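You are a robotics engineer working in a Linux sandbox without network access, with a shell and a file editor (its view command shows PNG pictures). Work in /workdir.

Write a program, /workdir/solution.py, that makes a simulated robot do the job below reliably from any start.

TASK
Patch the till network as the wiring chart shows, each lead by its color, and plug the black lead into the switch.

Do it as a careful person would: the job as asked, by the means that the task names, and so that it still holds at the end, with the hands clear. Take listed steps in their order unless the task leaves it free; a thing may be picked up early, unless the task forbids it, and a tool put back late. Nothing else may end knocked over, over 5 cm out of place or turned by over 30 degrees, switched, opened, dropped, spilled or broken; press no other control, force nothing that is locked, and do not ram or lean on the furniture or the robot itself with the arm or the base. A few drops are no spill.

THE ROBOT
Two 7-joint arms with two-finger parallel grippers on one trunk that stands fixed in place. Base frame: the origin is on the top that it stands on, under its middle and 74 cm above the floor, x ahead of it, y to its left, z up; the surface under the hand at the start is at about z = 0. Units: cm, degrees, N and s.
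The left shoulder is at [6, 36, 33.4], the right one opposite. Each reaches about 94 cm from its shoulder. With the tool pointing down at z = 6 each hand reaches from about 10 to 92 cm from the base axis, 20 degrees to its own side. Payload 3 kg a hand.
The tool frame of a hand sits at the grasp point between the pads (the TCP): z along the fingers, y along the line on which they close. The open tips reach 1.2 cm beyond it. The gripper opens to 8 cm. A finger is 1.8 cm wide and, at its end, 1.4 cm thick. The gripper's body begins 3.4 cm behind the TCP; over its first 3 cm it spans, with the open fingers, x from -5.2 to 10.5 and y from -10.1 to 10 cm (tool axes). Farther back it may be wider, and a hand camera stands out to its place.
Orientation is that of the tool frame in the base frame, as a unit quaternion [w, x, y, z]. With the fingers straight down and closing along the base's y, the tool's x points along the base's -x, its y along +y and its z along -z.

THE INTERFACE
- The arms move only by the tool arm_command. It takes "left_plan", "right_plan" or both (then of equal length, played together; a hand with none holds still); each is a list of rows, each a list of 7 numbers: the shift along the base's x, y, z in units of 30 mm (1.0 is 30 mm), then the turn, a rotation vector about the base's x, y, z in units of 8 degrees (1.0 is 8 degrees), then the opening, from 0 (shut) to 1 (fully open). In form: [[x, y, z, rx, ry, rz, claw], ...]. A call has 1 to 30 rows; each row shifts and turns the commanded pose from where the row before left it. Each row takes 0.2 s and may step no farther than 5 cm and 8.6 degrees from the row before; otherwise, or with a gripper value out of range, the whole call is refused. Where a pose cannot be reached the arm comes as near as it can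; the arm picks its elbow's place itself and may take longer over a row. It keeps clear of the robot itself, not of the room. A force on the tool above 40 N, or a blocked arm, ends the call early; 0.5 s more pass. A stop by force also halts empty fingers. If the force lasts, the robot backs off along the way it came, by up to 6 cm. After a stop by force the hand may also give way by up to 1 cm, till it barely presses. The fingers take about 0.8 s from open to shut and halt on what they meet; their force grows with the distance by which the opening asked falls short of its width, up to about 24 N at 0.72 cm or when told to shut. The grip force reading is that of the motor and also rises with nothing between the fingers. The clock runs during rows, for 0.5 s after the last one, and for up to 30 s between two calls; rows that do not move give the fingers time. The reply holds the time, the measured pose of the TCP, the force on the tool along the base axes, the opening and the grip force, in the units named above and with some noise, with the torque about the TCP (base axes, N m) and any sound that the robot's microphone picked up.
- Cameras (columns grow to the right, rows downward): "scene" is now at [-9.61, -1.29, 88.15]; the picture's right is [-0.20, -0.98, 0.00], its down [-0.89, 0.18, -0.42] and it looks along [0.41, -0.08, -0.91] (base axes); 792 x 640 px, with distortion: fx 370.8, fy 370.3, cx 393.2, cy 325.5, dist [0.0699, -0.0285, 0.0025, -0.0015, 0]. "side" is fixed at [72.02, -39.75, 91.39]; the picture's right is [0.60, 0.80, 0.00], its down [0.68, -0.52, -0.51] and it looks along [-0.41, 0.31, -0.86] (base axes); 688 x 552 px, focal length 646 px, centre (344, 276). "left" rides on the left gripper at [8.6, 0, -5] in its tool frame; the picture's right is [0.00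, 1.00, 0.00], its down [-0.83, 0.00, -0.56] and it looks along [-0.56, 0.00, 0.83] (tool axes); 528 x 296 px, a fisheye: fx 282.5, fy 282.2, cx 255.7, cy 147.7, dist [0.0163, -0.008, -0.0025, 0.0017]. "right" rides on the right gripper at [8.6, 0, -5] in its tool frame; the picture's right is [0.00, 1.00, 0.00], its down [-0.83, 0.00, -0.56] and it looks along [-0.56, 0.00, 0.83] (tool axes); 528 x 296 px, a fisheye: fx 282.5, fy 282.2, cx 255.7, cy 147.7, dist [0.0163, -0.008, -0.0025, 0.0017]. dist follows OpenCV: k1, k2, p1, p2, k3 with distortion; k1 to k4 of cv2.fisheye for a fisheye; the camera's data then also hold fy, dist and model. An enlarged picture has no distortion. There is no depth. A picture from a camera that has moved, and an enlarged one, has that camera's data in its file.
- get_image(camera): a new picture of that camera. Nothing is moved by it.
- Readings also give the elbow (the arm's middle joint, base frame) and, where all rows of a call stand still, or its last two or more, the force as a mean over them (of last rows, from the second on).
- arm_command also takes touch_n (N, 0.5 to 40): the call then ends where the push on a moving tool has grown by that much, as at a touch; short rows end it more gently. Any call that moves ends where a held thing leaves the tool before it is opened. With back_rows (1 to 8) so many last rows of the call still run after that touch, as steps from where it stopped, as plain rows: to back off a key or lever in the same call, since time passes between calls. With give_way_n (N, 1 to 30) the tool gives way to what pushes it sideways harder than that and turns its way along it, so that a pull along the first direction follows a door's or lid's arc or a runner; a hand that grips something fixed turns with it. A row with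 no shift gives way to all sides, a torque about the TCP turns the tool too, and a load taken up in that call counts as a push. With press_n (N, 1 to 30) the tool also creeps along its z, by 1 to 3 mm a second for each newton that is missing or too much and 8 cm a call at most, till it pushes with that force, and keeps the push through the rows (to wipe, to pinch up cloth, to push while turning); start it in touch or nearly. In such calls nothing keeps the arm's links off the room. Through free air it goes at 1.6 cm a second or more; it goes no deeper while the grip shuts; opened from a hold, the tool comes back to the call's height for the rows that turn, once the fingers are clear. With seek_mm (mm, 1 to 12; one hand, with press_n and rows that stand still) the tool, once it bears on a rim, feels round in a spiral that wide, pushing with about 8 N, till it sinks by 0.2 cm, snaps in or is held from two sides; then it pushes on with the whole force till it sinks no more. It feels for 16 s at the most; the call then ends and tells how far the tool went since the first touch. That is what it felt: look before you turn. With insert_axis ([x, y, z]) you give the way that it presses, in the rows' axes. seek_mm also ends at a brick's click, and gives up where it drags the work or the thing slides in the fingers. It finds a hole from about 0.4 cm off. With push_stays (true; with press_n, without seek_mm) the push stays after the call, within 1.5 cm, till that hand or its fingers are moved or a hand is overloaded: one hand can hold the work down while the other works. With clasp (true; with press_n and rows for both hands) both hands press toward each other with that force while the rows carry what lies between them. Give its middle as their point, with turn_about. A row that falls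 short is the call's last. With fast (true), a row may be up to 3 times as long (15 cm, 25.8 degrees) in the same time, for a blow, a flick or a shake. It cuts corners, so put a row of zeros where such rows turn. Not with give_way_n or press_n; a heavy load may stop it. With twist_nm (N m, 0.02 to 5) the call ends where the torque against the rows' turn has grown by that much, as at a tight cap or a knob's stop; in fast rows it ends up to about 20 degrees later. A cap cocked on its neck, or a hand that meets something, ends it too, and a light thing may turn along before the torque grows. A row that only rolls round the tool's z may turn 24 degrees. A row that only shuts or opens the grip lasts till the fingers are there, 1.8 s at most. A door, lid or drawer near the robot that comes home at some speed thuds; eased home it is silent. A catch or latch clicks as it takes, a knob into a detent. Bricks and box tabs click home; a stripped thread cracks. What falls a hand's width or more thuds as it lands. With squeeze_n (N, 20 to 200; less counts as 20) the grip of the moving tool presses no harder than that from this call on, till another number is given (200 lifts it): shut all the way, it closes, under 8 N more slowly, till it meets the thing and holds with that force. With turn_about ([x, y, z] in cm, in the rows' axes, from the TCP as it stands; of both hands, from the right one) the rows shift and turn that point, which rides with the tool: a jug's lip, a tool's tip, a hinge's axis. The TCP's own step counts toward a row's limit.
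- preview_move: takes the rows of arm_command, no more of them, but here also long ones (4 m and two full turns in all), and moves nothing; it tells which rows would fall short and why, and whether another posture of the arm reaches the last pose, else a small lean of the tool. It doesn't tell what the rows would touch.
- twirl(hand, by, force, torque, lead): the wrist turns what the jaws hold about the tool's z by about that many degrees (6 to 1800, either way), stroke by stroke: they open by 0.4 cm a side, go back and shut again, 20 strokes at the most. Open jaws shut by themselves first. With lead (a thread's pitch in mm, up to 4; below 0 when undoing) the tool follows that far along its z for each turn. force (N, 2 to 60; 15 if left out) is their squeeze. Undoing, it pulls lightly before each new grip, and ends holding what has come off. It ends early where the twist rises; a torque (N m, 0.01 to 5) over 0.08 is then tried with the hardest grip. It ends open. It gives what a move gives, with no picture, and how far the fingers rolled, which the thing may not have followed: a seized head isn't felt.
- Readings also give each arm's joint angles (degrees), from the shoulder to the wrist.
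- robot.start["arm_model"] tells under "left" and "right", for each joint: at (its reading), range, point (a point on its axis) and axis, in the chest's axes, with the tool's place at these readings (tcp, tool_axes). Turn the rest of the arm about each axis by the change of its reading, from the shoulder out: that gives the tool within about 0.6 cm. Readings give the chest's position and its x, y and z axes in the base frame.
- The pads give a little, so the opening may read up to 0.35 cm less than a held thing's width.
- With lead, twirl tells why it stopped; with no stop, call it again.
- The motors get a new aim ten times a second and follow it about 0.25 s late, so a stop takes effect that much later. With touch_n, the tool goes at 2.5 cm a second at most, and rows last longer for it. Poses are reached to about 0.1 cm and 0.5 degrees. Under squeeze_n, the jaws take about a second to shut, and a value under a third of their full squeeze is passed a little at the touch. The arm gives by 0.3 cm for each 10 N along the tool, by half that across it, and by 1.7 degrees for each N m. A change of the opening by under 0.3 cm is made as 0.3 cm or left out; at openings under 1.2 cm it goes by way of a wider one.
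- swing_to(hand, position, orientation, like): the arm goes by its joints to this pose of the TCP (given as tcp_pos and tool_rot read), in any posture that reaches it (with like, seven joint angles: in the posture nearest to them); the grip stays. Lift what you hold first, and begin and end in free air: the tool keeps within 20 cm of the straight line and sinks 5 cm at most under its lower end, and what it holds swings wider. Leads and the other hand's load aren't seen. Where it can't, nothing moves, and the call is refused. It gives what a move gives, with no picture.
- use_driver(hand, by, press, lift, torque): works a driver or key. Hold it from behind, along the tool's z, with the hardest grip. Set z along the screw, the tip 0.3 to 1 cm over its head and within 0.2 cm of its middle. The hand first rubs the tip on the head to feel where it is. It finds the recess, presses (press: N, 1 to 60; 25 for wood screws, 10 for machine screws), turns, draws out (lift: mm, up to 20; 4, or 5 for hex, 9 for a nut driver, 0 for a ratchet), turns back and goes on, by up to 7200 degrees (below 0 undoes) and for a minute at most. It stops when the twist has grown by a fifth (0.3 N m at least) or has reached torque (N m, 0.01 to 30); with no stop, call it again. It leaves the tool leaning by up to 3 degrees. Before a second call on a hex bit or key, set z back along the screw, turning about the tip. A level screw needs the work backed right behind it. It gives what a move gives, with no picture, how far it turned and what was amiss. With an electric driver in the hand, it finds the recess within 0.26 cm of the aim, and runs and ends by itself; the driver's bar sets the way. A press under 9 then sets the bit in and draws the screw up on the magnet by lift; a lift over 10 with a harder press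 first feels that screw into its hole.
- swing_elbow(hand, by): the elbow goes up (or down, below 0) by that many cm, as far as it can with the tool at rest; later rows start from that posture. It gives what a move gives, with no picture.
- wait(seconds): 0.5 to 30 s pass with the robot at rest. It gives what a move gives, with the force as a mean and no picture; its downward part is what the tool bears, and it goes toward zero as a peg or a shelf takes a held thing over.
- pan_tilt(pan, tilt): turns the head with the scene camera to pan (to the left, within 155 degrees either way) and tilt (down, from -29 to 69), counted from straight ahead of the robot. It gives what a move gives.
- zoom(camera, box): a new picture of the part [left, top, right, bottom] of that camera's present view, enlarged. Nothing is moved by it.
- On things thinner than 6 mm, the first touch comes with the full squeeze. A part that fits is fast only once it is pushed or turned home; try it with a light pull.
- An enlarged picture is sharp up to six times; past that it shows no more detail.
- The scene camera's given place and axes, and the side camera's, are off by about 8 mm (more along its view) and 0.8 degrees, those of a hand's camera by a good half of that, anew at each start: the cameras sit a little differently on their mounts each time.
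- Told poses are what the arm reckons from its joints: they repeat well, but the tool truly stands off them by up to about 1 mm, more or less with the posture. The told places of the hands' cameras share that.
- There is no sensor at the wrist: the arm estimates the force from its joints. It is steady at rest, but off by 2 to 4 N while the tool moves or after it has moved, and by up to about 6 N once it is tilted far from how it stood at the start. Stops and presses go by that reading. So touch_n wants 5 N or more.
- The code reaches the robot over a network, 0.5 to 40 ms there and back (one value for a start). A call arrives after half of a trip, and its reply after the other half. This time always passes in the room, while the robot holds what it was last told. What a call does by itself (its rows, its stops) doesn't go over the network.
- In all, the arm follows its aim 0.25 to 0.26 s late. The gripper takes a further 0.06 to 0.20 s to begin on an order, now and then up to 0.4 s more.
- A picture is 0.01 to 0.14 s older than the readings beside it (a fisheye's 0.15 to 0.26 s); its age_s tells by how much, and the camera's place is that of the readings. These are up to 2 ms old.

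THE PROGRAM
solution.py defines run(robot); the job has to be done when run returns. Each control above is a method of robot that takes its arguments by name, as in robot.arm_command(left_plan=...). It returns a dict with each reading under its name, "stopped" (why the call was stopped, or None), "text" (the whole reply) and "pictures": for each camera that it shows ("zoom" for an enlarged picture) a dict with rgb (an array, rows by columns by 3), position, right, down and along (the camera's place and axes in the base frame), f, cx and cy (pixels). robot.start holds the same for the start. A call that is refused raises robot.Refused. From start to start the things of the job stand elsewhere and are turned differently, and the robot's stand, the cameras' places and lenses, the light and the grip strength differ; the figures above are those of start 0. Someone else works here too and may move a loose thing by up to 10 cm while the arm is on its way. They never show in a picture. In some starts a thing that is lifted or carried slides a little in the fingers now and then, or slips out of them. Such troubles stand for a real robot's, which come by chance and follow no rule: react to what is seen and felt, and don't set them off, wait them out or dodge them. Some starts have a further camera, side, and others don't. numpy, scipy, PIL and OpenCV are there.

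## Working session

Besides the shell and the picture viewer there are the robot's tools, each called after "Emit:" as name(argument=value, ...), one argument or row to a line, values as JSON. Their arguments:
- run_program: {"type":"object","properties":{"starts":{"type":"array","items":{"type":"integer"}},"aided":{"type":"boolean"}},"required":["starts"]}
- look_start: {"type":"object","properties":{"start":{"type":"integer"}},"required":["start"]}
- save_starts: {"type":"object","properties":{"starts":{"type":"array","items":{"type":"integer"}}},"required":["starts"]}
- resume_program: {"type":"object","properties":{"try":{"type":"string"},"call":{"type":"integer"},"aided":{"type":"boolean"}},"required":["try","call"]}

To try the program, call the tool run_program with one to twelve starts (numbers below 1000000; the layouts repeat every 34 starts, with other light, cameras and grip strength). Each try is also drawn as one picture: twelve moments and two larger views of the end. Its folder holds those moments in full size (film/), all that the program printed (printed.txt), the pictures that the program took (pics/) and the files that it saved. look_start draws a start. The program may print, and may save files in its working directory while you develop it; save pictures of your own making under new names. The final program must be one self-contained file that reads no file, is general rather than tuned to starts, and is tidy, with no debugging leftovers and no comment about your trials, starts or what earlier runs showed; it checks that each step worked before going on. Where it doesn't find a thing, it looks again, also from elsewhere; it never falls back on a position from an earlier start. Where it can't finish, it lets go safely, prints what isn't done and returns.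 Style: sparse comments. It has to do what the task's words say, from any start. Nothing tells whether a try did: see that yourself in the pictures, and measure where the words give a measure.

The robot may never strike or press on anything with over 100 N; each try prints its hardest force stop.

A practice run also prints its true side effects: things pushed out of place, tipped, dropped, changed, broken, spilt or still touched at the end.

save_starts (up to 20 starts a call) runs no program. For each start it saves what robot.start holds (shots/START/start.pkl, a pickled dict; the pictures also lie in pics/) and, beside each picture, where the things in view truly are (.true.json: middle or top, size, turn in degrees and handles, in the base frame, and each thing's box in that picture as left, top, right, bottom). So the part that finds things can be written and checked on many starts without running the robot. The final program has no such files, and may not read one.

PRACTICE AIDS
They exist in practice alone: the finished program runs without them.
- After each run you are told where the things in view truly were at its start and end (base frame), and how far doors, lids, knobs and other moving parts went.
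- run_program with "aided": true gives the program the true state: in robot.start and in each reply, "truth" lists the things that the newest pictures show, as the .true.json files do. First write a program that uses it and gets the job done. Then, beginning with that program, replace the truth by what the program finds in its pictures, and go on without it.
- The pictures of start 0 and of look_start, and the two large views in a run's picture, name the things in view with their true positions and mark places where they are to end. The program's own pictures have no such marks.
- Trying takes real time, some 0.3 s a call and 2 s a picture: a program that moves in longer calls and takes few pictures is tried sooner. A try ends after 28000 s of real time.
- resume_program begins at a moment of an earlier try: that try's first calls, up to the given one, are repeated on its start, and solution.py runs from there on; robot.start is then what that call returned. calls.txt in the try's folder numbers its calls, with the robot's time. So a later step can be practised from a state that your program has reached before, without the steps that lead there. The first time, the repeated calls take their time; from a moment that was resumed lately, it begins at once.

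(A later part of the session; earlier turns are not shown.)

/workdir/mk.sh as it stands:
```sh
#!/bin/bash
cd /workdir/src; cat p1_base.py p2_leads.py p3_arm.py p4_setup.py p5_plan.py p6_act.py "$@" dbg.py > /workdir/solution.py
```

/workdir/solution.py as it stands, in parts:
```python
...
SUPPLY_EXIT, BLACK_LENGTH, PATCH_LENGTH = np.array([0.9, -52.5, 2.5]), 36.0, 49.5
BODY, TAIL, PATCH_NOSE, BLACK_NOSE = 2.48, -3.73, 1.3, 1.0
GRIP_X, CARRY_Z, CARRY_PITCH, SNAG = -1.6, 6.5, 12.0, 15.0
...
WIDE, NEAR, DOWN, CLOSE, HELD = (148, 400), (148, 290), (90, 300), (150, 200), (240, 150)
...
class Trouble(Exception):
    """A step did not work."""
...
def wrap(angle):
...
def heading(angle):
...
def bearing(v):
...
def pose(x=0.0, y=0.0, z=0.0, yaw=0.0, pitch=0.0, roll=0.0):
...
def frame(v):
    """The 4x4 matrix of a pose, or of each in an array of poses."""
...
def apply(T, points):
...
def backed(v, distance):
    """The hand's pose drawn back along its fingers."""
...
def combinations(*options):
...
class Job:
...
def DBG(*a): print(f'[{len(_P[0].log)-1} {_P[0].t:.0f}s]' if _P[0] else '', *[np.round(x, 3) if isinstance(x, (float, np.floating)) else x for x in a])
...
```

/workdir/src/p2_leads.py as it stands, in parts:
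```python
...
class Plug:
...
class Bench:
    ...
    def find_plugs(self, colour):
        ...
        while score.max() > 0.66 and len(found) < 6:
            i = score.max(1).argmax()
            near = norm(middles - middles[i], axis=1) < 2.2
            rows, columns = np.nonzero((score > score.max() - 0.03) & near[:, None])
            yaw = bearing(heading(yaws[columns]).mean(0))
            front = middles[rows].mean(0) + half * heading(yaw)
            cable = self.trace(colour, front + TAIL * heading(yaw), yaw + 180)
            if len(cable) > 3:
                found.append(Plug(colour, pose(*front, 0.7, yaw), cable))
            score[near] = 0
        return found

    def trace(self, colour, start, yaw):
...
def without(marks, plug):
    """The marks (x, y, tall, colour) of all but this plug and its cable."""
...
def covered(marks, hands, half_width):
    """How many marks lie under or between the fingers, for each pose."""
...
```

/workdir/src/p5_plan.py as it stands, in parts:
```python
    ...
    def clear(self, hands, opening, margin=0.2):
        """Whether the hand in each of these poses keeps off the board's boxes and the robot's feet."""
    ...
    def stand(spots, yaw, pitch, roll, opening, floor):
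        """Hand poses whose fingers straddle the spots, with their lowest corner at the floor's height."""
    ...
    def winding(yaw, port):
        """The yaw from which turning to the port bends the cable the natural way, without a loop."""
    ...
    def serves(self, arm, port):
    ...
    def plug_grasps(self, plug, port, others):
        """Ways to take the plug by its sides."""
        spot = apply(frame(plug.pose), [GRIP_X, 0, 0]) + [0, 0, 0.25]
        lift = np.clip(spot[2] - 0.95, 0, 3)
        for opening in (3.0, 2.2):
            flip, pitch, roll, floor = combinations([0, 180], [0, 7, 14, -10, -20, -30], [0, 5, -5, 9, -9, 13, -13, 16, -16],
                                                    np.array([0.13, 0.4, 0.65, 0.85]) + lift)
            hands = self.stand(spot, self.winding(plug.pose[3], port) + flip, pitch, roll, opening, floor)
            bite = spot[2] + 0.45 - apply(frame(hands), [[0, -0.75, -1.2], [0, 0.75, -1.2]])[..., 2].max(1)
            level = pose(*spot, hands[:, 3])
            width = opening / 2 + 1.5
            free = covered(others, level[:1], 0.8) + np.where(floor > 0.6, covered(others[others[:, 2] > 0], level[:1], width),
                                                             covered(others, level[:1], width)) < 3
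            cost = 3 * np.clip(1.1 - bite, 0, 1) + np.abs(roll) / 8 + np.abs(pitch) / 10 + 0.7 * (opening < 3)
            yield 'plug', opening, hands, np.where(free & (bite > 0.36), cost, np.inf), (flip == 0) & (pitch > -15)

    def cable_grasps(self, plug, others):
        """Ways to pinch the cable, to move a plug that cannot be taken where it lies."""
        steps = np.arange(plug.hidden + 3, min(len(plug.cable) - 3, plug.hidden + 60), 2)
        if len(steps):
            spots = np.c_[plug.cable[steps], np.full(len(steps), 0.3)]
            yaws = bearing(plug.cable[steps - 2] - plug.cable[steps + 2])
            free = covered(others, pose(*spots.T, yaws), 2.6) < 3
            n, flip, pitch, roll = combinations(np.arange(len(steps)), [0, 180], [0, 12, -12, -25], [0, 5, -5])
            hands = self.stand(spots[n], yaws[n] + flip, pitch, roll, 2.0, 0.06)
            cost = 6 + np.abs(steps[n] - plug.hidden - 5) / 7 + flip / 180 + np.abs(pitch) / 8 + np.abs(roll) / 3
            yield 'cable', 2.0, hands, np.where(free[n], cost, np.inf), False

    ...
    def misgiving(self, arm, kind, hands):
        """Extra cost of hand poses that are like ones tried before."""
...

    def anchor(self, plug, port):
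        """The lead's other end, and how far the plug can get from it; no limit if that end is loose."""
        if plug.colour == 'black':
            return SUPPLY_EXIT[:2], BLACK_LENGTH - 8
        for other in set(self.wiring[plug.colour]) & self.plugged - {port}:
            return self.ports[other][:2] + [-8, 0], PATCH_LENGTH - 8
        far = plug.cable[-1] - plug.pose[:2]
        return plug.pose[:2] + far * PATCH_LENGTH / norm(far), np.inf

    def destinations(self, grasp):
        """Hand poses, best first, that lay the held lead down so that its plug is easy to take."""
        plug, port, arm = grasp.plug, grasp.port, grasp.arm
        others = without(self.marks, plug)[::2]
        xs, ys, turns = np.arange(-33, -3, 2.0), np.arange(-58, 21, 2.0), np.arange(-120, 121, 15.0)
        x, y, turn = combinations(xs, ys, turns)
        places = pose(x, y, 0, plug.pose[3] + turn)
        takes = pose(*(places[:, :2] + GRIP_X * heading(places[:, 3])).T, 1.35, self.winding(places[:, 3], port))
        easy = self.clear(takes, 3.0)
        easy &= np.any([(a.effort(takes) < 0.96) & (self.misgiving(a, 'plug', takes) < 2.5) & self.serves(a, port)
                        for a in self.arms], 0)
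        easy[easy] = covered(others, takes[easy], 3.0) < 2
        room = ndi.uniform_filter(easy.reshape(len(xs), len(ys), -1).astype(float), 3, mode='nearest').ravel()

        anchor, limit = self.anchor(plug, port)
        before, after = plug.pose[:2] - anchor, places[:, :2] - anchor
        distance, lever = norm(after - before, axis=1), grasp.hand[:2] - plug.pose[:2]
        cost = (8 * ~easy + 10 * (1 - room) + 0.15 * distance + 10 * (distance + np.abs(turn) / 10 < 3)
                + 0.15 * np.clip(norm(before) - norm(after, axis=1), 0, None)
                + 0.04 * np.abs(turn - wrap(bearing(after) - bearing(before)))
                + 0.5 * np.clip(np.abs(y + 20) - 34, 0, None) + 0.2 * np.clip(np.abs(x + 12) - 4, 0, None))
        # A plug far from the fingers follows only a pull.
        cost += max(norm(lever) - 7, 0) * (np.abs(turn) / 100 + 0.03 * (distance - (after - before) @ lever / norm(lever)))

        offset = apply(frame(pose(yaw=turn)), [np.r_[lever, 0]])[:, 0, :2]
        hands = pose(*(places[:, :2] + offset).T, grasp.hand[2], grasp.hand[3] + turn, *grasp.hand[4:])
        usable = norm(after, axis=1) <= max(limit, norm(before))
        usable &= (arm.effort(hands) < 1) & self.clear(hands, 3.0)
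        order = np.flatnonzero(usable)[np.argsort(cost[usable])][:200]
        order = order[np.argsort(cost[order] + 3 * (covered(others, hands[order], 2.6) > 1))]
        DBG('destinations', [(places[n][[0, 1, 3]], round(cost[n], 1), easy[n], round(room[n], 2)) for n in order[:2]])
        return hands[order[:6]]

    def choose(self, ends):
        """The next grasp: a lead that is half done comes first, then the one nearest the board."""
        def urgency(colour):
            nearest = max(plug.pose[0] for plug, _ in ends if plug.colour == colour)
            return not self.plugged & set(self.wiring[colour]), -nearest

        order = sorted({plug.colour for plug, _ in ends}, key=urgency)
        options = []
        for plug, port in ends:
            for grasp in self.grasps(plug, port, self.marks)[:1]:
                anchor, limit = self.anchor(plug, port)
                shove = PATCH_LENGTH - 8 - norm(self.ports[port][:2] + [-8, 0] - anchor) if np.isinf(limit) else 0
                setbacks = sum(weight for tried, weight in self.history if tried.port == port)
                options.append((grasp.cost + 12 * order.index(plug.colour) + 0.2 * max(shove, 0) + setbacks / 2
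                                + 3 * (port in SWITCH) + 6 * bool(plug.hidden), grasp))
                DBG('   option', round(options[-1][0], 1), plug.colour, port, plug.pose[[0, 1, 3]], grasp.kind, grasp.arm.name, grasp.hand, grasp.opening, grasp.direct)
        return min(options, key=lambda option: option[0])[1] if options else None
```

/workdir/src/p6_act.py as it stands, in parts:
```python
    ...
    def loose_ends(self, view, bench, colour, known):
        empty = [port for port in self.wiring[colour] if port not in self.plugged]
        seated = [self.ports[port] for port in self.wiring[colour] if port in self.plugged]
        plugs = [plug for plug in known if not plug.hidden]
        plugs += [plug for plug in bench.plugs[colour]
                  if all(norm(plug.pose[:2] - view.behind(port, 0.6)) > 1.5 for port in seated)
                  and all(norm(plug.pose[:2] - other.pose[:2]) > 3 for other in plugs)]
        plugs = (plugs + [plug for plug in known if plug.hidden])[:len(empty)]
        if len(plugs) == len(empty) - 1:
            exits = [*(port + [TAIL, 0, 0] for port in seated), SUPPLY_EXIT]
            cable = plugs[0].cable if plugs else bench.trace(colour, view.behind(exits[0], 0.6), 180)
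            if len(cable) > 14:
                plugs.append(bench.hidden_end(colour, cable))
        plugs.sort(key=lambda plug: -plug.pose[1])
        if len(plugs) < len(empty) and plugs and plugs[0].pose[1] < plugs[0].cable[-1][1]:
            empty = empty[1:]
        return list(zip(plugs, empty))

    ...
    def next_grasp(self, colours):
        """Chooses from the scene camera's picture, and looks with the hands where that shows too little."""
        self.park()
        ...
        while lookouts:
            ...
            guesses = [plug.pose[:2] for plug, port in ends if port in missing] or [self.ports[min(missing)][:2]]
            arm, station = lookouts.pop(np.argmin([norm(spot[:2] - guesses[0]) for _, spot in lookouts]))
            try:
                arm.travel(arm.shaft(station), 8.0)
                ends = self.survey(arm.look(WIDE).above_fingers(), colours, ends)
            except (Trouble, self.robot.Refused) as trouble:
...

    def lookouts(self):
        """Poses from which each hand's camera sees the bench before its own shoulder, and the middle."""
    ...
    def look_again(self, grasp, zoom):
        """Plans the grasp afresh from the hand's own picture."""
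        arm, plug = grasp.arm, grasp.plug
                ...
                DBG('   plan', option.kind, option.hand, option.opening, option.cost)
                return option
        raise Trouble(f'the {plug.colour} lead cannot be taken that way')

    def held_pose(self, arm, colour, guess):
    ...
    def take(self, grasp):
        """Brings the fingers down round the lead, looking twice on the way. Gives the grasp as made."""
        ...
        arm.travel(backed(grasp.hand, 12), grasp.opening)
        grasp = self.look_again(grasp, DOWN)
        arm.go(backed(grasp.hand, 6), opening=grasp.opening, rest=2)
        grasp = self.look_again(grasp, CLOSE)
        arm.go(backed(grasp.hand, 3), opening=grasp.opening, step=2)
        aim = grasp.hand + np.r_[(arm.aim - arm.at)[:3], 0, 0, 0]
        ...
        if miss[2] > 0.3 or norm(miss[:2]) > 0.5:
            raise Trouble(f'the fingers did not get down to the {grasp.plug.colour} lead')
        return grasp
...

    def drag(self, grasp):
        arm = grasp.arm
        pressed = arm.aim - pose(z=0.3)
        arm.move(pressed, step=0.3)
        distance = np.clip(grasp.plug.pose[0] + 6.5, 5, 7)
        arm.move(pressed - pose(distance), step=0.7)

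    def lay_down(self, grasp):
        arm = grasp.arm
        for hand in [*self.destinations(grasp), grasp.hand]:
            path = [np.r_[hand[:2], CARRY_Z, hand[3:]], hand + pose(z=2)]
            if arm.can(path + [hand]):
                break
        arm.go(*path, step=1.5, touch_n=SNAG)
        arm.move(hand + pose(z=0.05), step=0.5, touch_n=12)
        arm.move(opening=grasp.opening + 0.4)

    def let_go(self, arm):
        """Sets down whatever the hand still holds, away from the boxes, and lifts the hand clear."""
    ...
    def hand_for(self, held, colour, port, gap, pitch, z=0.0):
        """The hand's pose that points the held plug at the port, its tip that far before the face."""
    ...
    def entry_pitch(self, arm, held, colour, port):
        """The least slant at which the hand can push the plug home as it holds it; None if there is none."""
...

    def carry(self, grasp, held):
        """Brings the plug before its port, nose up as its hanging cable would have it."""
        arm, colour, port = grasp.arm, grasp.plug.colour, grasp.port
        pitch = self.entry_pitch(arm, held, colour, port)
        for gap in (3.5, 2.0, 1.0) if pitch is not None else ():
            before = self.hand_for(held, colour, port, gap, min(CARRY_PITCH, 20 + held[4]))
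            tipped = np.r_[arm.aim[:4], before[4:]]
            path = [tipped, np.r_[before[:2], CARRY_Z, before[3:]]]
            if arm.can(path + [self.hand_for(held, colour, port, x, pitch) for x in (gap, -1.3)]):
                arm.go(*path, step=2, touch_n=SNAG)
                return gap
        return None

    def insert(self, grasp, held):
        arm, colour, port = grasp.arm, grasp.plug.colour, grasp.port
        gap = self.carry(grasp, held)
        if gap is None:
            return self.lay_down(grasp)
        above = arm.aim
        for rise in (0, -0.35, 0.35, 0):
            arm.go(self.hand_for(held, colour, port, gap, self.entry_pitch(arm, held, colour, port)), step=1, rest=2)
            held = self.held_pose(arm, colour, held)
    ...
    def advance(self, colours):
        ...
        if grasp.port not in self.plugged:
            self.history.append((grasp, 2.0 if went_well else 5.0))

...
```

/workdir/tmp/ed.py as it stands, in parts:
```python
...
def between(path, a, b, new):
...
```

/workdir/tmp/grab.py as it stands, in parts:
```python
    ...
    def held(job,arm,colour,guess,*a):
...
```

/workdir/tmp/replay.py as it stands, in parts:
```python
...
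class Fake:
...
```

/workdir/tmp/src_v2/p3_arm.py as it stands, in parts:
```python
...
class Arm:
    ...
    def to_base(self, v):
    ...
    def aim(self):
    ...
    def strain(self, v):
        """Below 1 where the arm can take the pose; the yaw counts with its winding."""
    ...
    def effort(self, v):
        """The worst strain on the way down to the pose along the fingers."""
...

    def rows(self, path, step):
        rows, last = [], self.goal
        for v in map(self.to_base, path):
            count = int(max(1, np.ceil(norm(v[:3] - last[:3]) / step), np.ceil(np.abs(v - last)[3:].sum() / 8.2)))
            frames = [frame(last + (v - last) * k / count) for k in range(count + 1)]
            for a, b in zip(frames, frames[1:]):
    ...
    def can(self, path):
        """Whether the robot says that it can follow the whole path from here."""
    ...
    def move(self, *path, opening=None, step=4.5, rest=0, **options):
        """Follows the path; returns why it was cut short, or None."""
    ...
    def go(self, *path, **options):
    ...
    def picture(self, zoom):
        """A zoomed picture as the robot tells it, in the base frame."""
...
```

View /workdir/tmp/a.png

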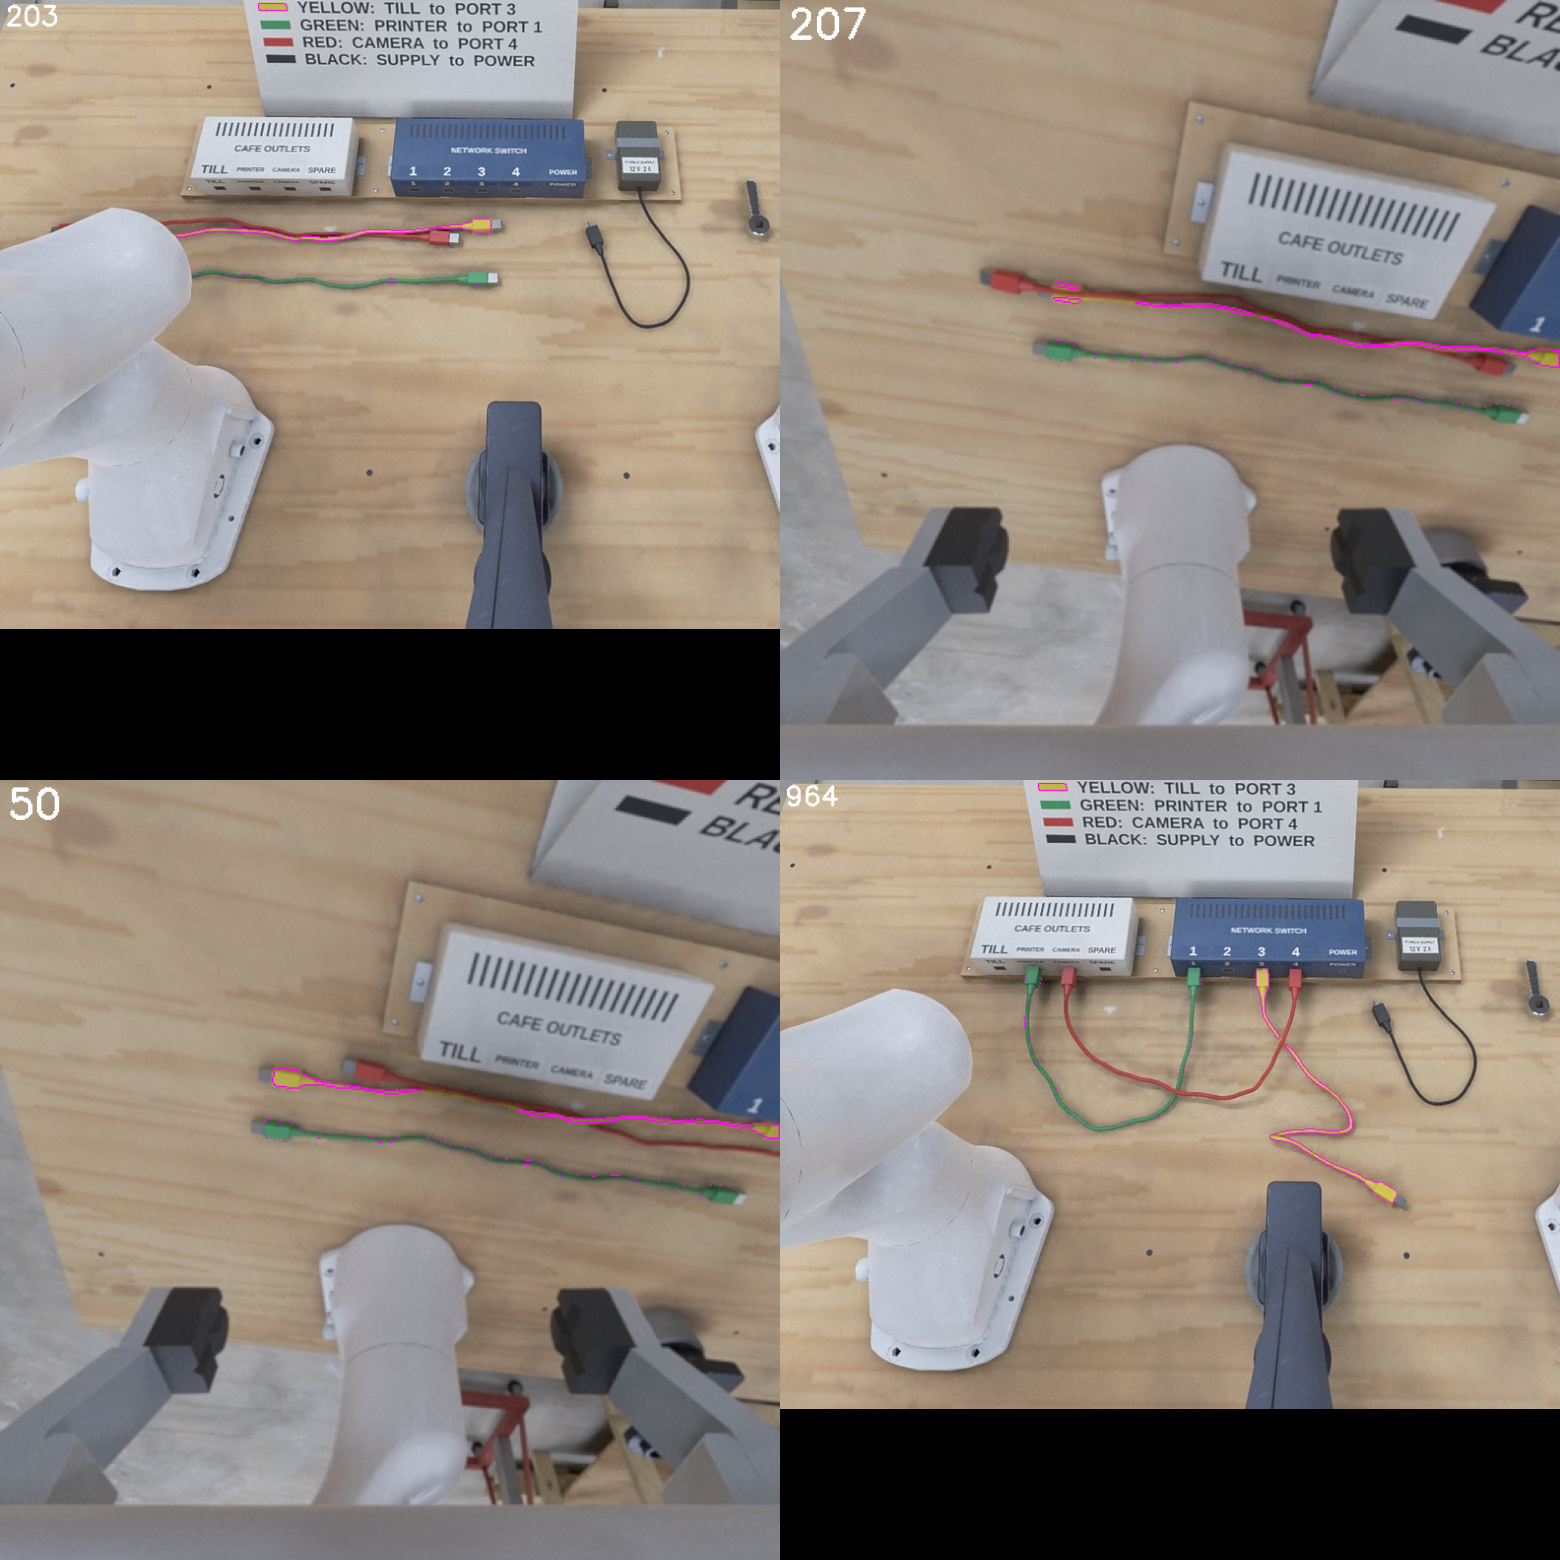

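```bash
cd /workdir; cp -r src tmp/src_v3; cat > tmp/e.py <<'EOF'
import sys; sys.path.insert(0,'tmp'); from ed import *
# plug ranking
sub('p2_leads.py','''                found.append(Plug(colour, pose(*front, 0.7, yaw), cable))
            score[near] = 0
        return found
''','''                found.append((score.max() + 0.01 * min(len(cable), 40), Plug(colour, pose(*front, 0.7, yaw), cable)))
            score[near] = 0
        return [plug for _, plug in sorted(found, key=lambda item: -item[0])]
''')
sub('p6_act.py','''                  and all(norm(plug.pose[:2] - other.pose[:2]) > 3 for other in plugs)]
''','''                  and all(norm(plug.pose[:2] - other.pose[:2]) > 3 for other in plugs)
                  and (colour != 'black' or len(plug.cable) > 24)]
''')
# slower near own base, routes
sub('p3_arm.py','''            count = int(max(1, np.ceil(norm(v[:3] - last[:3]) / step), np.ceil(np.abs(v - last)[3:].sum() / 8.2)))
''','''            # Close to its own base the arm swings its elbow about, so it is given more time there.
            stride = min(step, 2.2) if norm(v[:2] - self.shoulder[:2]) < 42 else step
            count = int(max(1, np.ceil(norm(v[:3] - last[:3]) / stride), np.ceil(np.abs(v - last)[3:].sum() / 8.2)))
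''')
sub('p3_arm.py','''    def rows(self, path, step):''','''    def route(self, start, end, limit):
        """A path that bends and leans away from where the strain would pass the limit, short of the boxes."""
        line = np.linspace(start, end, 10)

        def bends(x):
            ahead, left, pitch, roll = np.pad(x.reshape(4, -1), ((0, 0), (1, 1)))
            return pose(ahead, left, 0, 0, 3 * pitch, 3 * roll)

        def cost(x):
            path = line + bends(x)
            return np.r_[0.3 * x, np.diff(bends(x), axis=0).ravel() * np.tile([1, 1, 0, 0, 0.4, 0.4], len(line) - 1),
                         300 * np.clip(self.strain(path) - limit, 0, None),
                         10 * np.clip(path[:, 0] - np.maximum(line[:, 0], -4.5), 0, None)]

        return list(line + bends(least_squares(cost, np.zeros(4 * (len(line) - 2)), max_nfev=20).x))

    def way(self, start, end, onward):
        """A route from which the robot says that it can go on through the onward poses; None if there is none."""
        routes = (self.route(start, end, limit) for limit in (0.96, 0.9, 0.85))
        return next((route for route in routes if self.can(route + onward)), None)

    def rows(self, path, step):''')
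between('p6_act.py',"    def drag(self, grasp):","    def let_go(",'''    def drag(self, grasp):
        distance = np.clip(grasp.plug.pose[0] + 6.5, 5, 7)
        grasp.arm.move(grasp.arm.aim, grasp.arm.aim - pose(distance), step=0.4, press_n=7)

    def lay_down(self, grasp):
        arm = grasp.arm
        for hand in self.destinations(grasp):
            route = arm.way(arm.aim, np.r_[hand[:2], CARRY_Z, hand[3:]], [hand])
            if route:
                arm.go(*route, step=1.5, touch_n=SNAG)
                break
        else:
            hand = grasp.hand
        arm.move(hand + pose(z=2), hand + pose(z=0.05), step=0.5, touch_n=12)
        arm.move(opening=grasp.opening + 0.4)

''')
between('p6_act.py',"    def carry(self","    def insert(",'''    def carry(self, grasp, held):
        """Brings the plug before its port, if possible nose up as its hanging cable would have it."""
        arm, colour, port = grasp.arm, grasp.plug.colour, grasp.port
        pitch = self.entry_pitch(arm, held, colour, port)
        if pitch is None:
            return None
        # The black plug shows only against the wood, so it stops farther from the switch.
        far, tilt = 6.5 if colour == 'black' else 3.5, min(CARRY_PITCH, 20 + held[4])
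        for gap, tilt in ((far, tilt), (far, pitch), (2.0, pitch), (1.0, pitch)):
            before = self.hand_for(held, colour, port, gap, tilt)
            onward = [self.hand_for(held, colour, port, x, pitch) for x in (gap, -1.3)]
            tipped = np.r_[arm.aim[:4], before[4:]]
            if arm.strain(tipped) > max(0.96, arm.strain(arm.aim)):
                tipped = arm.aim
            route = arm.way(tipped, np.r_[before[:2], CARRY_Z, before[3:]], onward)
            if route:
                arm.go(*route, step=2, touch_n=SNAG)
                return gap
        return None

''')
sub('p6_act.py','''        for rise in (0, -0.35, 0.35, 0):''','''        for rise in (0, -0.35, 0.35):''')
# looking again
sub('p6_act.py','''        """Plans the grasp afresh from the hand's own picture."""''','''        """Plans the grasp afresh from the hand's own picture; None if it shows no such way."""''')
sub('p6_act.py','''                return option
        raise Trouble(f'the {plug.colour} lead cannot be taken that way')
''','''                return option
        return None
''')
between('p6_act.py',"        grasp = self.look_again(grasp, DOWN)","        arm.go(backed(grasp.hand, 3), opening",'''        colour, grasp = grasp.plug.colour, self.look_again(grasp, DOWN) or grasp
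        arm.go(backed(grasp.hand, 6), opening=grasp.opening, rest=2)
        grasp = self.look_again(grasp, CLOSE)
        if grasp is None:
            raise Trouble(f'the {colour} lead cannot be taken that way')
''')
sub('p6_act.py',"did not get down to the {grasp.plug.colour} lead","did not get down to the {colour} lead")
sub('p6_act.py',"2.0 if went_well else 5.0","2.0 if went_well and not grasp.direct else 5.0")
sub('p6_act.py','''            arm, station = lookouts.pop(np.argmin([norm(spot[:2] - guesses[0]) for _, spot in lookouts]))
''','''            arm, station = lookouts.pop(np.argmin([norm(spot[:2] - guesses[0]) for _, spot in lookouts]))
            if grasp and len(lookouts) < 2:
                break
''')
# grasps
sub('p5_plan.py',"cost = 3 * np.clip(1.1 - bite, 0, 1) +","cost = 4 * np.clip(1.1 - bite, 0, 1) +")
sub('p5_plan.py',"bite > 0.36","bite > 0.46")
between('p5_plan.py',"            n, flip, pitch, roll = combinations(np.arange(len(steps))","            yield 'cable'",'''            n, turn, pitch, roll = combinations(np.arange(len(steps)), [0, 15, -15, 180, 195, 165], [0, 12, -12, -25], [0, 5, -5])
            hands = self.stand(spots[n], yaws[n] + turn, pitch, roll, 2.0, 0.06)
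            cost = (6 + np.abs(steps[n] - plug.hidden - 5) / 7 + (turn > 90) + 2 * (turn % 180 > 0)
                    + np.abs(pitch) / 8 + np.abs(roll) / 3)
''')
between('p5_plan.py',"    def anchor(","    def choose(",'''    def anchor(self, plug, port):
        """The lead's other end, and how much lead there is from it to the plug; no limit if that end is loose."""
        if plug.colour == 'black':
            return SUPPLY_EXIT[:2] - [3, 0], BLACK_LENGTH - 7
        for other in set(self.wiring[plug.colour]) & self.plugged - {port}:
            return self.ports[other][:2] - [7, 0], PATCH_LENGTH - 10
        far = plug.cable[-1] - plug.pose[:2]
        return plug.pose[:2] + far * PATCH_LENGTH / norm(far), np.inf

    def destinations(self, grasp):
        """Hand poses, best first, that lay the held lead down so that its plug is easy to take."""
        plug, port, arm = grasp.plug, grasp.port, grasp.arm
        others = without(self.marks, plug)[::2]
        xs, ys, turns = np.arange(-29, -3, 2.0), np.arange(-58, 21, 2.0), np.arange(-120, 121, 15.0)
        x, y, turn = combinations(xs, ys, turns)
        places = pose(x, y, 0, plug.pose[3] + turn)
        takes = pose(*(places[:, :2] + GRIP_X * heading(places[:, 3])).T, 1.35, self.winding(places[:, 3], port))
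        easy = self.clear(takes, 3.0)
        easy &= np.any([(a.effort(takes) < 0.96) & (self.misgiving(a, 'plug', takes) < 2.5) & self.serves(a, port)
                        for a in self.arms], 0)
        easy[easy] = covered(others[others[:, 2] > 0], takes[easy], 3.0) < 2
        ease = easy.astype(float)
        ease[easy] -= 0.4 * (covered(others, takes[easy], 3.0) > 1)
        room = ndi.uniform_filter(ease.reshape(len(xs), len(ys), -1), 3, mode='nearest').ravel()

        anchor, limit = self.anchor(plug, port)
        before, after = plug.pose[:2] - anchor, places[:, :2] - anchor
        distance, lever = norm(after - before, axis=1), grasp.hand[:2] - plug.pose[:2]
        hands = pose(*(places[:, :2] + apply(frame(pose(yaw=turn)), [np.r_[lever, 0]])[:, 0, :2]).T,
                     grasp.hand[2], grasp.hand[3] + turn, *grasp.hand[4:])
        trunk = np.minimum(*(norm(arm.to_base(v)[:, :2], axis=1) for v in (places, hands)))
        cost = (8 * (1 - ease) + 10 * (1 - room) + 0.15 * distance + 10 * (distance + np.abs(turn) / 10 < 3)
                + 0.15 * np.clip(norm(before) - norm(after, axis=1), 0, None)
                + 0.04 * np.abs(turn - wrap(bearing(after) - bearing(before)))
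                + 0.06 * np.clip(np.abs(takes[:, 3]) - 100, 0, None) + 0.6 * np.clip(21 - trunk, 0, None)
                + 0.5 * np.clip(np.abs(y + 20) - 34, 0, None) + 0.2 * np.clip(np.abs(x + 12) - 4, 0, None))
        # A plug far from the fingers follows only a pull.
        cost += max(norm(lever) - 7, 0) * (np.abs(turn) / 100 + 0.03 * (distance - (after - before) @ lever / norm(lever)))

        beyond = -TAIL + 0.5 * norm(plug.cable - grasp.hand[:2], axis=1).argmin()
        usable = norm(hands[:, :2] - anchor, axis=1) <= max(limit - beyond, norm(grasp.hand[:2] - anchor))
        usable &= (arm.effort(hands) < 1) & self.clear(hands, 3.0)
        order = np.flatnonzero(usable)[np.argsort(cost[usable])][:200]
        order = order[np.argsort(cost[order] + 3 * (covered(others, hands[order], 2.6) > 1))]
        DBG('destinations', [(places[n][[0, 1, 3]], round(cost[n], 1), easy[n], round(room[n], 2)) for n in order[:2]])
        return hands[order[[n for n in (0, 1, 3, 7, 15, 31) if n < len(order)]]]

''')
EOF
python tmp/e.py; ./mk.sh; cat > tmp/t_route.py <<'EOF'
import sys,time; sys.path.insert(0,'tmp'); sys.path.insert(0,'.')
from replay import *
from solution import *
r=Fake('runs/016_start27'); job=Job(r); job.board=pose(34.61,37.12)
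L,R=job.arms
for arm,a,b in ((R,pose(-18.7,-20.2,6.5,85,12),pose(-6.4,0,6.5,0,12)),(R,pose(-18.7,-20.2,6.5,85,12),pose(-6.4,0,6.5,0,0)),(L,pose(-5.6,13.4,6.5,-89,7),pose(-9,-20,6.5,-89,7)),(L,pose(-5,18.5,6.5,90,7),pose(-6.4,-8.8,6.5,0,0))):
    for lim in (.96,.9):
        t=time.time(); p=np.array(arm.route(a,b,lim)); print(lim,round(time.time()-t,2)); print(np.c_[p,arm.strain(p),arm.strain(np.linspace(a,b,10))].round(2)[1::2])
print([ (a.name,p,job.serves(a,p)) for a in job.arms for p in range(3)])
EOF
python tmp/t_route.py
```

```text
0.96 0.26
[[-16.94 -18.16   6.5   75.56  11.34   0.95   0.88   0.9 ]
 [-13.26 -14.16   6.5   56.67   9.86   3.1    0.96   1.06]
 [ -9.38 -10.15   6.5   37.78   7.84   5.16   0.96   1.24]
 [ -6.16  -5.55   6.5   18.89   6.12   4.63   0.96   1.32]
 [ -6.4    0.     6.5    0.    12.     0.     1.2    1.2 ]]
0.9 0.25
[[-16.79 -18.31   6.5   75.56  11.35   1.45   0.87   0.9 ]
 [-12.74 -14.73   6.5   56.67   9.99   4.85   0.9    1.06]
 [ -8.76 -10.67   6.5   37.78   7.42   6.91   0.9    1.24]
 [ -5.42  -5.83   6.5   18.89   4.83   5.81   0.9    1.32]
 [ -6.4    0.     6.5    0.    12.     0.     1.2    1.2 ]]
0.96 0.13
[[-16.95 -18.2    6.5   75.56  10.31   1.09   0.89   0.91]
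 [-13.32 -14.28   6.5   56.67   6.83   3.55   0.96   1.09]
 [ -9.9  -10.04   6.5   37.78   2.92   4.84   0.96   1.19]
 [ -7.52  -5.16   6.5   18.89   0.02   3.21   0.96   1.12]
 [ -6.4    0.     6.5    0.     0.     0.     0.97   0.97]]
0.9 0.22
[[-16.94 -18.11   6.5   75.56   9.82   1.34   0.9    0.91]
 [-12.87 -14.89   6.5   56.67   6.96   5.54   0.9    1.09]
 [ -9.47 -10.69   6.5   37.78   2.77   7.01   0.9    1.19]
 [ -7.01  -6.02   6.5   18.89  -0.44   5.84   0.9    1.12]
 [ -6.4    0.     6.5    0.     0.     0.     0.97   0.97]]
0.96 0.18
[[ -5.28   9.71   6.5  -89.     7.04  -2.15   0.95   0.99]
 [ -4.55   2.27   6.5  -89.     6.99  -6.6    0.96   1.14]
 [ -4.63  -5.52   6.5  -89.     6.13  -8.36   0.96   1.21]
 [ -5.86 -13.27   6.5  -89.     5.39  -6.55   0.96   1.16]
 [ -9.   -20.     6.5  -89.     7.     0.     1.02   1.02]]
0.9 0.16
[[ -4.84  10.     6.5  -89.     7.76  -4.61   0.9    0.99]
 [ -4.49   2.53   6.5  -89.     7.67 -11.38   0.9    1.14]
 [ -4.5   -5.54   6.5  -89.     6.13 -13.14   0.9    1.21]
 [ -5.27 -13.54   6.5  -89.     4.76  -9.97   0.9    1.16]
 [ -9.   -20.     6.5  -89.     7.     0.     1.02   1.02]]
0.96 0.13
[[-4.9  15.54  6.5  80.    4.61  0.9   0.93  0.96]
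 [-4.59  9.64  6.5  60.   -0.58  2.93  0.96  1.07]
 [-4.49  3.54  6.5  40.   -5.46  4.55  0.96  1.15]
 [-4.49 -2.92  6.5  20.   -6.95  4.1   0.96  1.17]
 [-6.4  -8.8   6.5   0.    0.    0.    1.1   1.1 ]]
0.9 0.13
[[ -4.7   15.77   6.5   80.     3.11   1.98   0.9    0.96]
 [ -4.5   10.06   6.5   60.    -4.37   5.35   0.9    1.07]
 [ -4.49   3.72   6.5   40.    -9.9    6.98   0.9    1.15]
 [ -4.49  -3.08   6.5   20.   -11.53   6.33   0.9    1.17]
 [ -6.4   -8.8    6.5    0.     0.     0.     1.1    1.1 ]]
[('left', 0, np.False_), ('left', 1, np.False_), ('left', 2, np.True_), ('right', 0, np.True_), ('right', 1, np.True_), ('right', 2, np.True_)]
```

Emit:
run_program(
  starts=[27,7,8,4,2,3,9,10,29,17,18,24],
  aided=true,
)

```text
start 27: the program ran to its end; ended at 720 s after 440 calls; force stops 2, the hardest at 52 N; side effects: none; picture: runs/017_start27/film.png
truly, at the start (base frame, cm): yellow patch lead middle [29.9, 27.3, 0.5]; yellow plug middle [28.8, 51.2, 0.7], turned 0.0 degrees; yellow plug middle [32.0, 3.5, 0.7], turned -176.0 degrees; green patch lead middle [23.6, 27.8, 0.3]; green plug middle [23.2, 51.7, 0.7], turned 1.0 degrees; green plug middle [23.8, 3.9, 0.7], turned -179.0 degrees; red patch lead middle [29.4, 20.2, 0.4]; red plug middle [30.8, 44.0, 0.7], turned -5.0 degrees; red plug middle [29.5, -3.7, 0.7], turned -178.0 degrees; black power lead middle [25.1, -16.4, 0.6]; black plug middle [30.0, -9.6, 0.7], turned -73.0 degrees; wiring chart middle [56.7, 13.5, 13.3], turned -90.0 degrees
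truly, at the end (base frame, cm): yellow patch lead middle [24.6, 20.6, 1.7]; yellow plug middle [33.9, 37.1, 3.4], turned -89.0 degrees; yellow plug middle [33.9, 4.3, 3.4], turned -92.0 degrees; green patch lead middle [21.8, 22.1, 1.7]; green plug middle [33.9, 32.7, 3.4], turned -90.0 degrees; green plug middle [33.9, 12.7, 3.4], turned -89.0 degrees; red patch lead middle [23.2, 14.0, 1.6]; red plug middle [33.9, 28.3, 3.4], turned -90.0 degrees; red plug middle [33.9, 0.1, 3.4], turned -90.0 degrees; black power lead middle [26.1, -11.8, 1.4]; black plug middle [33.7, -5.7, 3.4], turned -91.0 degrees; faucet leaflet middle [55.4, -68.0, 13.3], turned -90.0 degrees; swing spout middle [19.5, -67.8, 3.5], turned 0.0 degrees; chrome valve cover middle [38.6, -45.5, 1.6], turned -90.0 degrees; bonnet nut middle [30.8, -45.5, 0.8], turned -90.0 degrees; white bearing ring middle [21.0, -52.5, 0.4], turned -90.0 degrees
truly, parts that move: line laser power switch turns from 0 (shut) to 50 (open) degrees: -0 at the start, -0 to -0 on the way, -0 at the end
n port red 7 [-0.03  0.05  0.   -0.31 -4.93 -0.44] 0.991 err [ 0.03  0.07 -0.01 -0.35 -4.93]
[385 649s] plugged {0, 1, 2, 4, 6, 7} home {0, 1, 2, 4, 6, 7}
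[389 655s]    option 3.0 black 8 [ -4.53 -46.22   9.69] plug left [ -6.11 -46.49   1.33   9.69   0.     0.  ] 3.0 True
[389 655s] DO black 8 plug left [ -6.11 -46.49   1.33   9.69   0.     0.  ] True
[394 663s]    fit [ -4.42 -46.2    0.7   11.25   0.     0.  ] [ -4.82 -46.23   0.83  11.14  -1.7   -0.27] 0.645 err [ 0.05  0.01  0.12  0.1  -1.7 ]
[395 663s]    plan plug [ -6.39 -46.54   1.51  11.14   0.     0.  ] 3.0 0.0
[397 665s]    fit [ -4.21 -46.07   0.7   11.15   0.     0.  ] [ -4.75 -46.17   0.66  11.02  -3.48   0.12] 0.838 err [ 0.12  0.07 -0.05 -0.02 -3.48]
[398 665s]    plan plug [ -6.32 -46.48   1.38  11.02   0.     0.  ] 3.0 0.0
[400 668s]    down [ 0.06 -0.03 -0.05  0.16 -0.1   0.13] [-0.1 -0.2 -0.8]
[401 669s]    width 1.44
[403 671s]    held [ 1.55 -0.01 -0.59  0.01  1.86 -0.12] 0.739 1.44 [ -4.78 -46.16   5.88  11.29   1.75   0.  ] err [ 0.19 -0.01  0.07  0.25  1.75]
[407 676s]    held [ 1.55  0.06 -0.62  0.24 -0.9  -0.28] 1.0 1.44 [ -7.53 -42.75   3.37   0.28  -2.62  -0.28] err [ 0.13  0.04 -0.04  0.24 -0.62]
   # 410 stopped in row 8 (left hand): it sank and bears again, or is held from two sides ['heard: snap']
[410 686s]    push {'press_n': 27, 'seek_mm': 3} ['the left tool went since the first touch: [0.72, 0.0, 0.03]'] [ -1.55 -42.75   4.    -0.65  -0.     0.57] [-0.4 -0.4  0.1]
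[410 686s]    depth 1.011 pitch 0 True [ 1.51  0.07  0.01 -0.4  -0.9   0.29] [-0.4 -0.4  0.1] err [ 0.16  0.09 -0.03  0.56 -0.9 ]
[419 703s]    in port yellow 0 [-0.05  0.03  0.03  1.37 -4.45 -0.13] 1.0 err [ 0.04  0.    0.02  0.33 -4.45]
[422 705s]    in port green 1 [ 0.11  0.07  0.04  0.77  0.24 -1.99] 0.962 err [0.2  0.05 0.03 0.73 1.24]
[425 706s]    in port red 2 [-0.01  0.    0.01  0.88 -1.06 -0.03] 1.0 err [ 0.08 -0.02  0.    0.84 -1.06]
[428 708s]    in port green 4 [-0.05 -0.05 -0.02  1.28 -4.79 -0.75] 0.953 err [ 0.02 -0.04 -0.04  0.24 -4.79]
[431 709s]    in port yellow 6 [-0.06  0.04  0.01 -1.45 -4.63  0.04] 1.0 err [ 0.01  0.08 -0.    0.51 -4.63]
[434 711s]    in port red 7 [-0.04 -0.06 -0.01 -0.28 -5.42 -0.46] 1.0 err [ 0.02 -0.05 -0.03 -0.32 -5.42]
[437 712s]    in port black 8 [ 0.12  0.05 -0.01 -0.25  2.69  0.09] 0.661 err [ 0.28  0.07 -0.02  0.71  2.69]
[437 712s] plugged {0, 1, 2, 4, 6, 7, 8} home {0, 1, 2, 4, 6, 7, 8}
All leads are plugged in as the chart shows.
real 890 cpu 59 calls 441

start 7: the program ran to its end; ended at 2864 s after 1334 calls; force stops 0; side effects: none; picture: runs/017_start7/film.png
truly, at the start (base frame, cm): yellow patch lead middle [32.3, -29.1, 0.3]; yellow plug middle [17.5, -10.4, 0.7], turned 38.0 degrees; yellow plug middle [47.2, -47.9, 0.7], turned -141.0 degrees; green patch lead middle [24.1, -23.3, 0.4]; green plug middle [7.0, -6.6, 0.7], turned 44.0 degrees; green plug middle [42.1, -39.0, 0.7], turned -125.0 degrees; red patch lead middle [30.4, -11.0, 0.3]; red plug middle [11.8, 4.0, 0.7], turned 51.0 degrees; red plug middle [49.0, -26.0, 0.7], turned -129.0 degrees; black power lead middle [54.0, -40.0, 0.6]; black plug middle [52.6, -32.1, 0.7], turned -30.0 degrees; wiring chart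 middle [56.3, 3.0, 13.3], turned -43.0 degrees
truly, at the end (base frame, cm): yellow patch lead middle [30.3, -17.4, 2.4]; yellow plug middle [25.6, 1.0, 3.4], turned -42.0 degrees; yellow plug middle [48.6, -21.9, 3.4], turned -47.0 degrees; green patch lead middle [27.4, -17.9, 1.6]; green plug middle [28.7, -2.0, 3.4], turned -45.0 degrees; green plug middle [42.7, -16.0, 3.4], turned -44.0 degrees; red patch lead middle [30.2, -24.7, 0.9]; red plug middle [31.8, -5.1, 3.4], turned -43.0 degrees; red plug middle [46.6, -34.3, 0.7], turned -84.0 degrees; black power lead middle [53.3, -37.8, 0.6]; black plug middle [55.7, -30.0, 1.3], turned -53.0 degrees
{0, 1, 2, 4, 6, 8}
[1296 2765s]    option 27.2 red 7 [-10.   -45.15 -40.95] plug right [-11.21 -44.1    1.33 -40.95   0.     0.  ] 3.0 True
[1296 2765s] DO red 7 plug right [-11.21 -44.1    1.33 -40.95   0.     0.  ] True
[1300 2771s]    fit [-10.01 -40.37   0.7  -39.58   0.     0.  ] [-10.14 -40.28   0.62 -39.43  -1.06  -1.7 ] 1.0 err [ 0.05  0.12 -0.07  0.48 -1.06]
[1301 2771s]    plan plug [-11.38 -39.26   1.33 -39.43   0.     0.  ] 3.0 0.0
[1303 2773s]    fit [ -9.74 -40.7    0.7  -39.63   0.     0.  ] [-10.21 -40.33   0.75 -39.78  -1.03   0.33] 1.0 err [-0.02  0.07  0.05  0.13 -1.03]
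[1304 2773s]    plan plug [-11.44 -39.31   1.4  -39.78   0.     0.  ] 3.0 0.0
[1306 2776s]    down [ 0.04 -0.02  0.04 -0.09 -0.23 -0.1 ] [1.13 0.85 0.9 ]
[1307 2778s]    width 1.44
[1309 2780s]    held [ 1.56  0.02 -0.61 -1.2   4.76  0.65] 0.717 1.44 [-10.24 -40.25   5.95 -41.05   4.53   0.54] err [-0.05  0.01  0.15 -1.15  4.53]
[1313 2785s]    held [ 1.56  0.06 -0.59 -0.33  3.3  -0.96] 0.713 1.44 [ -4.74 -36.7    3.5    0.97  -1.35  -1.37] err [-0.06  0.03  0.1  -1.12  2.65]
[1316 2806s]    push {'press_n': 27, 'seek_mm': 3} ['the right tool went since the first touch: [-0.01, 0.0, -0.29]'] [ -2.76 -36.85   3.75   0.07  -3.12   2.04] [-8.69 -3.05  1.3 ]
[1316 2806s]    depth 0.058 pitch 0 False [ 0.56 -0.02 -0.34 -0.31  0.17  1.06] [-8.69 -3.05  1.3 ] err [-0.02  0.05  0.17 -0.47  3.16]
[1319 2808s]    held [ 1.51  0.05 -0.61 -0.13  2.97 -0.98] 0.73 1.44 [ -4.56 -36.68   3.42   0.04  -0.36  -1.22] err [-0.09  0.    0.12 -0.05  2.64]
[1322 2829s]    push {'press_n': 27, 'seek_mm': 3} ['the right tool went since the first touch: [0.02, -0.02, -0.3]'] [ -2.77 -36.83   3.43   0.03  -2.82   0.67] [-5.94 -1.28 -0.2 ]
[1322 2829s]    depth -0.003 pitch 0 False [ 0.5  -0.01 -0.32 -0.15  0.14 -0.31] [-5.94 -1.28 -0.2 ] err [-0.08  0.05  0.15 -0.23  3.14]
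[1325 2833s]    held [ 1.51  0.06 -0.54  0.07  4.37 -0.78] 0.73 1.44 [ -4.49 -36.62   3.44   0.01   1.49   0.66] err [-0.09 -0.01  0.15 -0.08  4.49]
[1328 2853s]    push {'press_n': 27, 'seek_mm': 3} ['the right tool went since the first touch: [0.19, -0.19, -0.05]'] [ -2.76 -37.07   4.31  -0.11  -4.53   2.24] [-6.22 -0.15  3.6 ]
[1328 2853s]    depth 0.003 pitch 0 False [ 0.5  -0.26 -0.1  -0.1  -0.16  1.46] [-6.22 -0.15  3.6 ] err [-0.08 -0.03  0.15 -0.3   3.84]
the red plug does not go into PORT 4; looking again
[1332 2859s] plugged {0, 1, 2, 4, 6, 8} home {0, 1, 2, 4, 6, 8}
Not done: red in PORT 4
real 4315 cpu 181 calls 1335

start 8: the program ran to its end; ended at 597 s after 389 calls; force stops 0; side effects: none; picture: runs/017_start8/film.png
truly, at the start (base frame, cm): yellow patch lead middle [18.7, 30.4, 0.3]; yellow plug middle [19.1, 54.3, 0.7], turned -1.0 degrees; yellow plug middle [18.2, 6.5, 0.7], turned 179.0 degrees; green patch lead middle [21.1, 36.9, 0.3]; green plug middle [20.3, 60.8, 0.7], turned 2.0 degrees; green plug middle [21.7, 13.0, 0.7], turned -178.0 degrees; red patch lead middle [35.1, 44.1, 0.3]; red plug middle [32.9, 67.9, 0.7], turned 5.0 degrees; red plug middle [37.4, 20.3, 0.7], turned -175.0 degrees; black power lead middle [30.8, -0.4, 0.6]; black plug middle [34.7, 3.8, 0.7], turned -71.0 degrees; wiring chart middle [61.6, 30.8, 13.3], turned -89.0 degrees; faucet lever middle [38.6, -10.2, 0.8], turned 0.0 degrees; chrome spout nut middle [43.6, -18.0, 0.6], turned -90.0 degrees; line laser power switch middle [98.4, -1.0, 44.4], turned to -0.0 degrees (shut 0.0, open 50.0); red valve cartridge middle [35.8, -18.0, 2.7], turned -70.0 degrees
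truly, at the end (base frame, cm): yellow patch lead middle [29.4, 40.7, 2.4]; yellow plug middle [38.9, 57.1, 3.4], turned -90.0 degrees; yellow plug middle [38.9, 24.3, 3.4], turned -91.0 degrees; green patch lead middle [26.7, 43.0, 1.5]; green plug middle [38.9, 52.7, 3.4], turned -90.0 degrees; green plug middle [38.9, 32.7, 3.4], turned -89.0 degrees; red patch lead middle [28.2, 33.8, 1.6]; red plug middle [38.9, 48.3, 3.4], turned -88.0 degrees; red plug middle [38.9, 20.1, 3.4], turned -90.0 degrees; black power lead middle [31.1, 8.4, 1.3]; black plug middle [38.7, 14.3, 3.4], turned -90.0 degrees; blue valve cartridge middle [35.8, -70.5, 2.7], turned -120.0 degrees; chrome valve cover middle [43.6, -78.0, 1.6], turned -90.0 degrees; swing spout middle [24.5, -47.8, 3.5], turned 0.0 degrees; faucet leaflet middle [60.4, -48.0, 13.3], turned -90.0 degrees; faucet lever middle [38.6, -85.8, 0.8], turned 0.0 degrees
truly, parts that move: line laser power switch turns from 0 (shut) to 50 (open) degrees: -0 at the start, -0 to -0 on the way, -0 at the end
 near the robot's body); the commanded pose is now the measured one); looking again
[335 525s] plugged {0, 1, 2, 4, 6, 7} home {0, 1, 2, 4, 6, 7}
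[339 535s]    option 5.5 black 8 [-10.75 -42.11  47.  ] plug right [-11.84 -43.28   1.33  47.     0.     0.  ] 3.0 True
[339 535s] DO black 8 plug right [-11.84 -43.28   1.33  47.     0.     0.  ] True
[344 544s]    fit [-11.85 -43.43   0.7   47.14   0.     0.  ] [-10.88 -42.31   0.92  48.67  -1.96  -0.08] 0.847 err [-0.05 -0.01  0.2   0.76 -1.96]
[345 544s]    plan plug [-11.93 -43.51   1.6   48.67   0.     0.  ] 3.0 0.0
[347 545s]    fit [-10.48 -41.9    0.7   48.9    0.     0.  ] [-10.8  -42.26   0.68  48.37  -2.48   0.08] 0.916 err [ 0.02  0.03 -0.03  0.45 -2.48]
[348 545s]    plan plug [-11.86 -43.46   1.38  48.37   0.     0.  ] 3.0 0.0
[350 549s]    down [ 0.    0.03  0.05  0.32 -0.15 -0.06] [ 0.7 -2.8  0.9]
[351 550s]    width 1.44
[353 553s]    held [ 1.58  0.01 -0.76  0.05 -0.51  0.25] 1.0 1.44 [-10.78 -42.21   5.76  48.28  -0.76   0.24] err [-0.06  0.09 -0.05  0.36 -0.76]
[357 558s]    held [ 1.58  0.02 -0.73  0.19 -0.98 -0.1 ] 1.0 1.44 [ -7.5  -42.69   3.46   0.45  -0.76  -0.33] err [-0.01  0.03 -0.05  0.53 -0.76]
   # 360 stopped in row 8 (right hand): it sank and bears again, or is held from two sides ['heard: snap']
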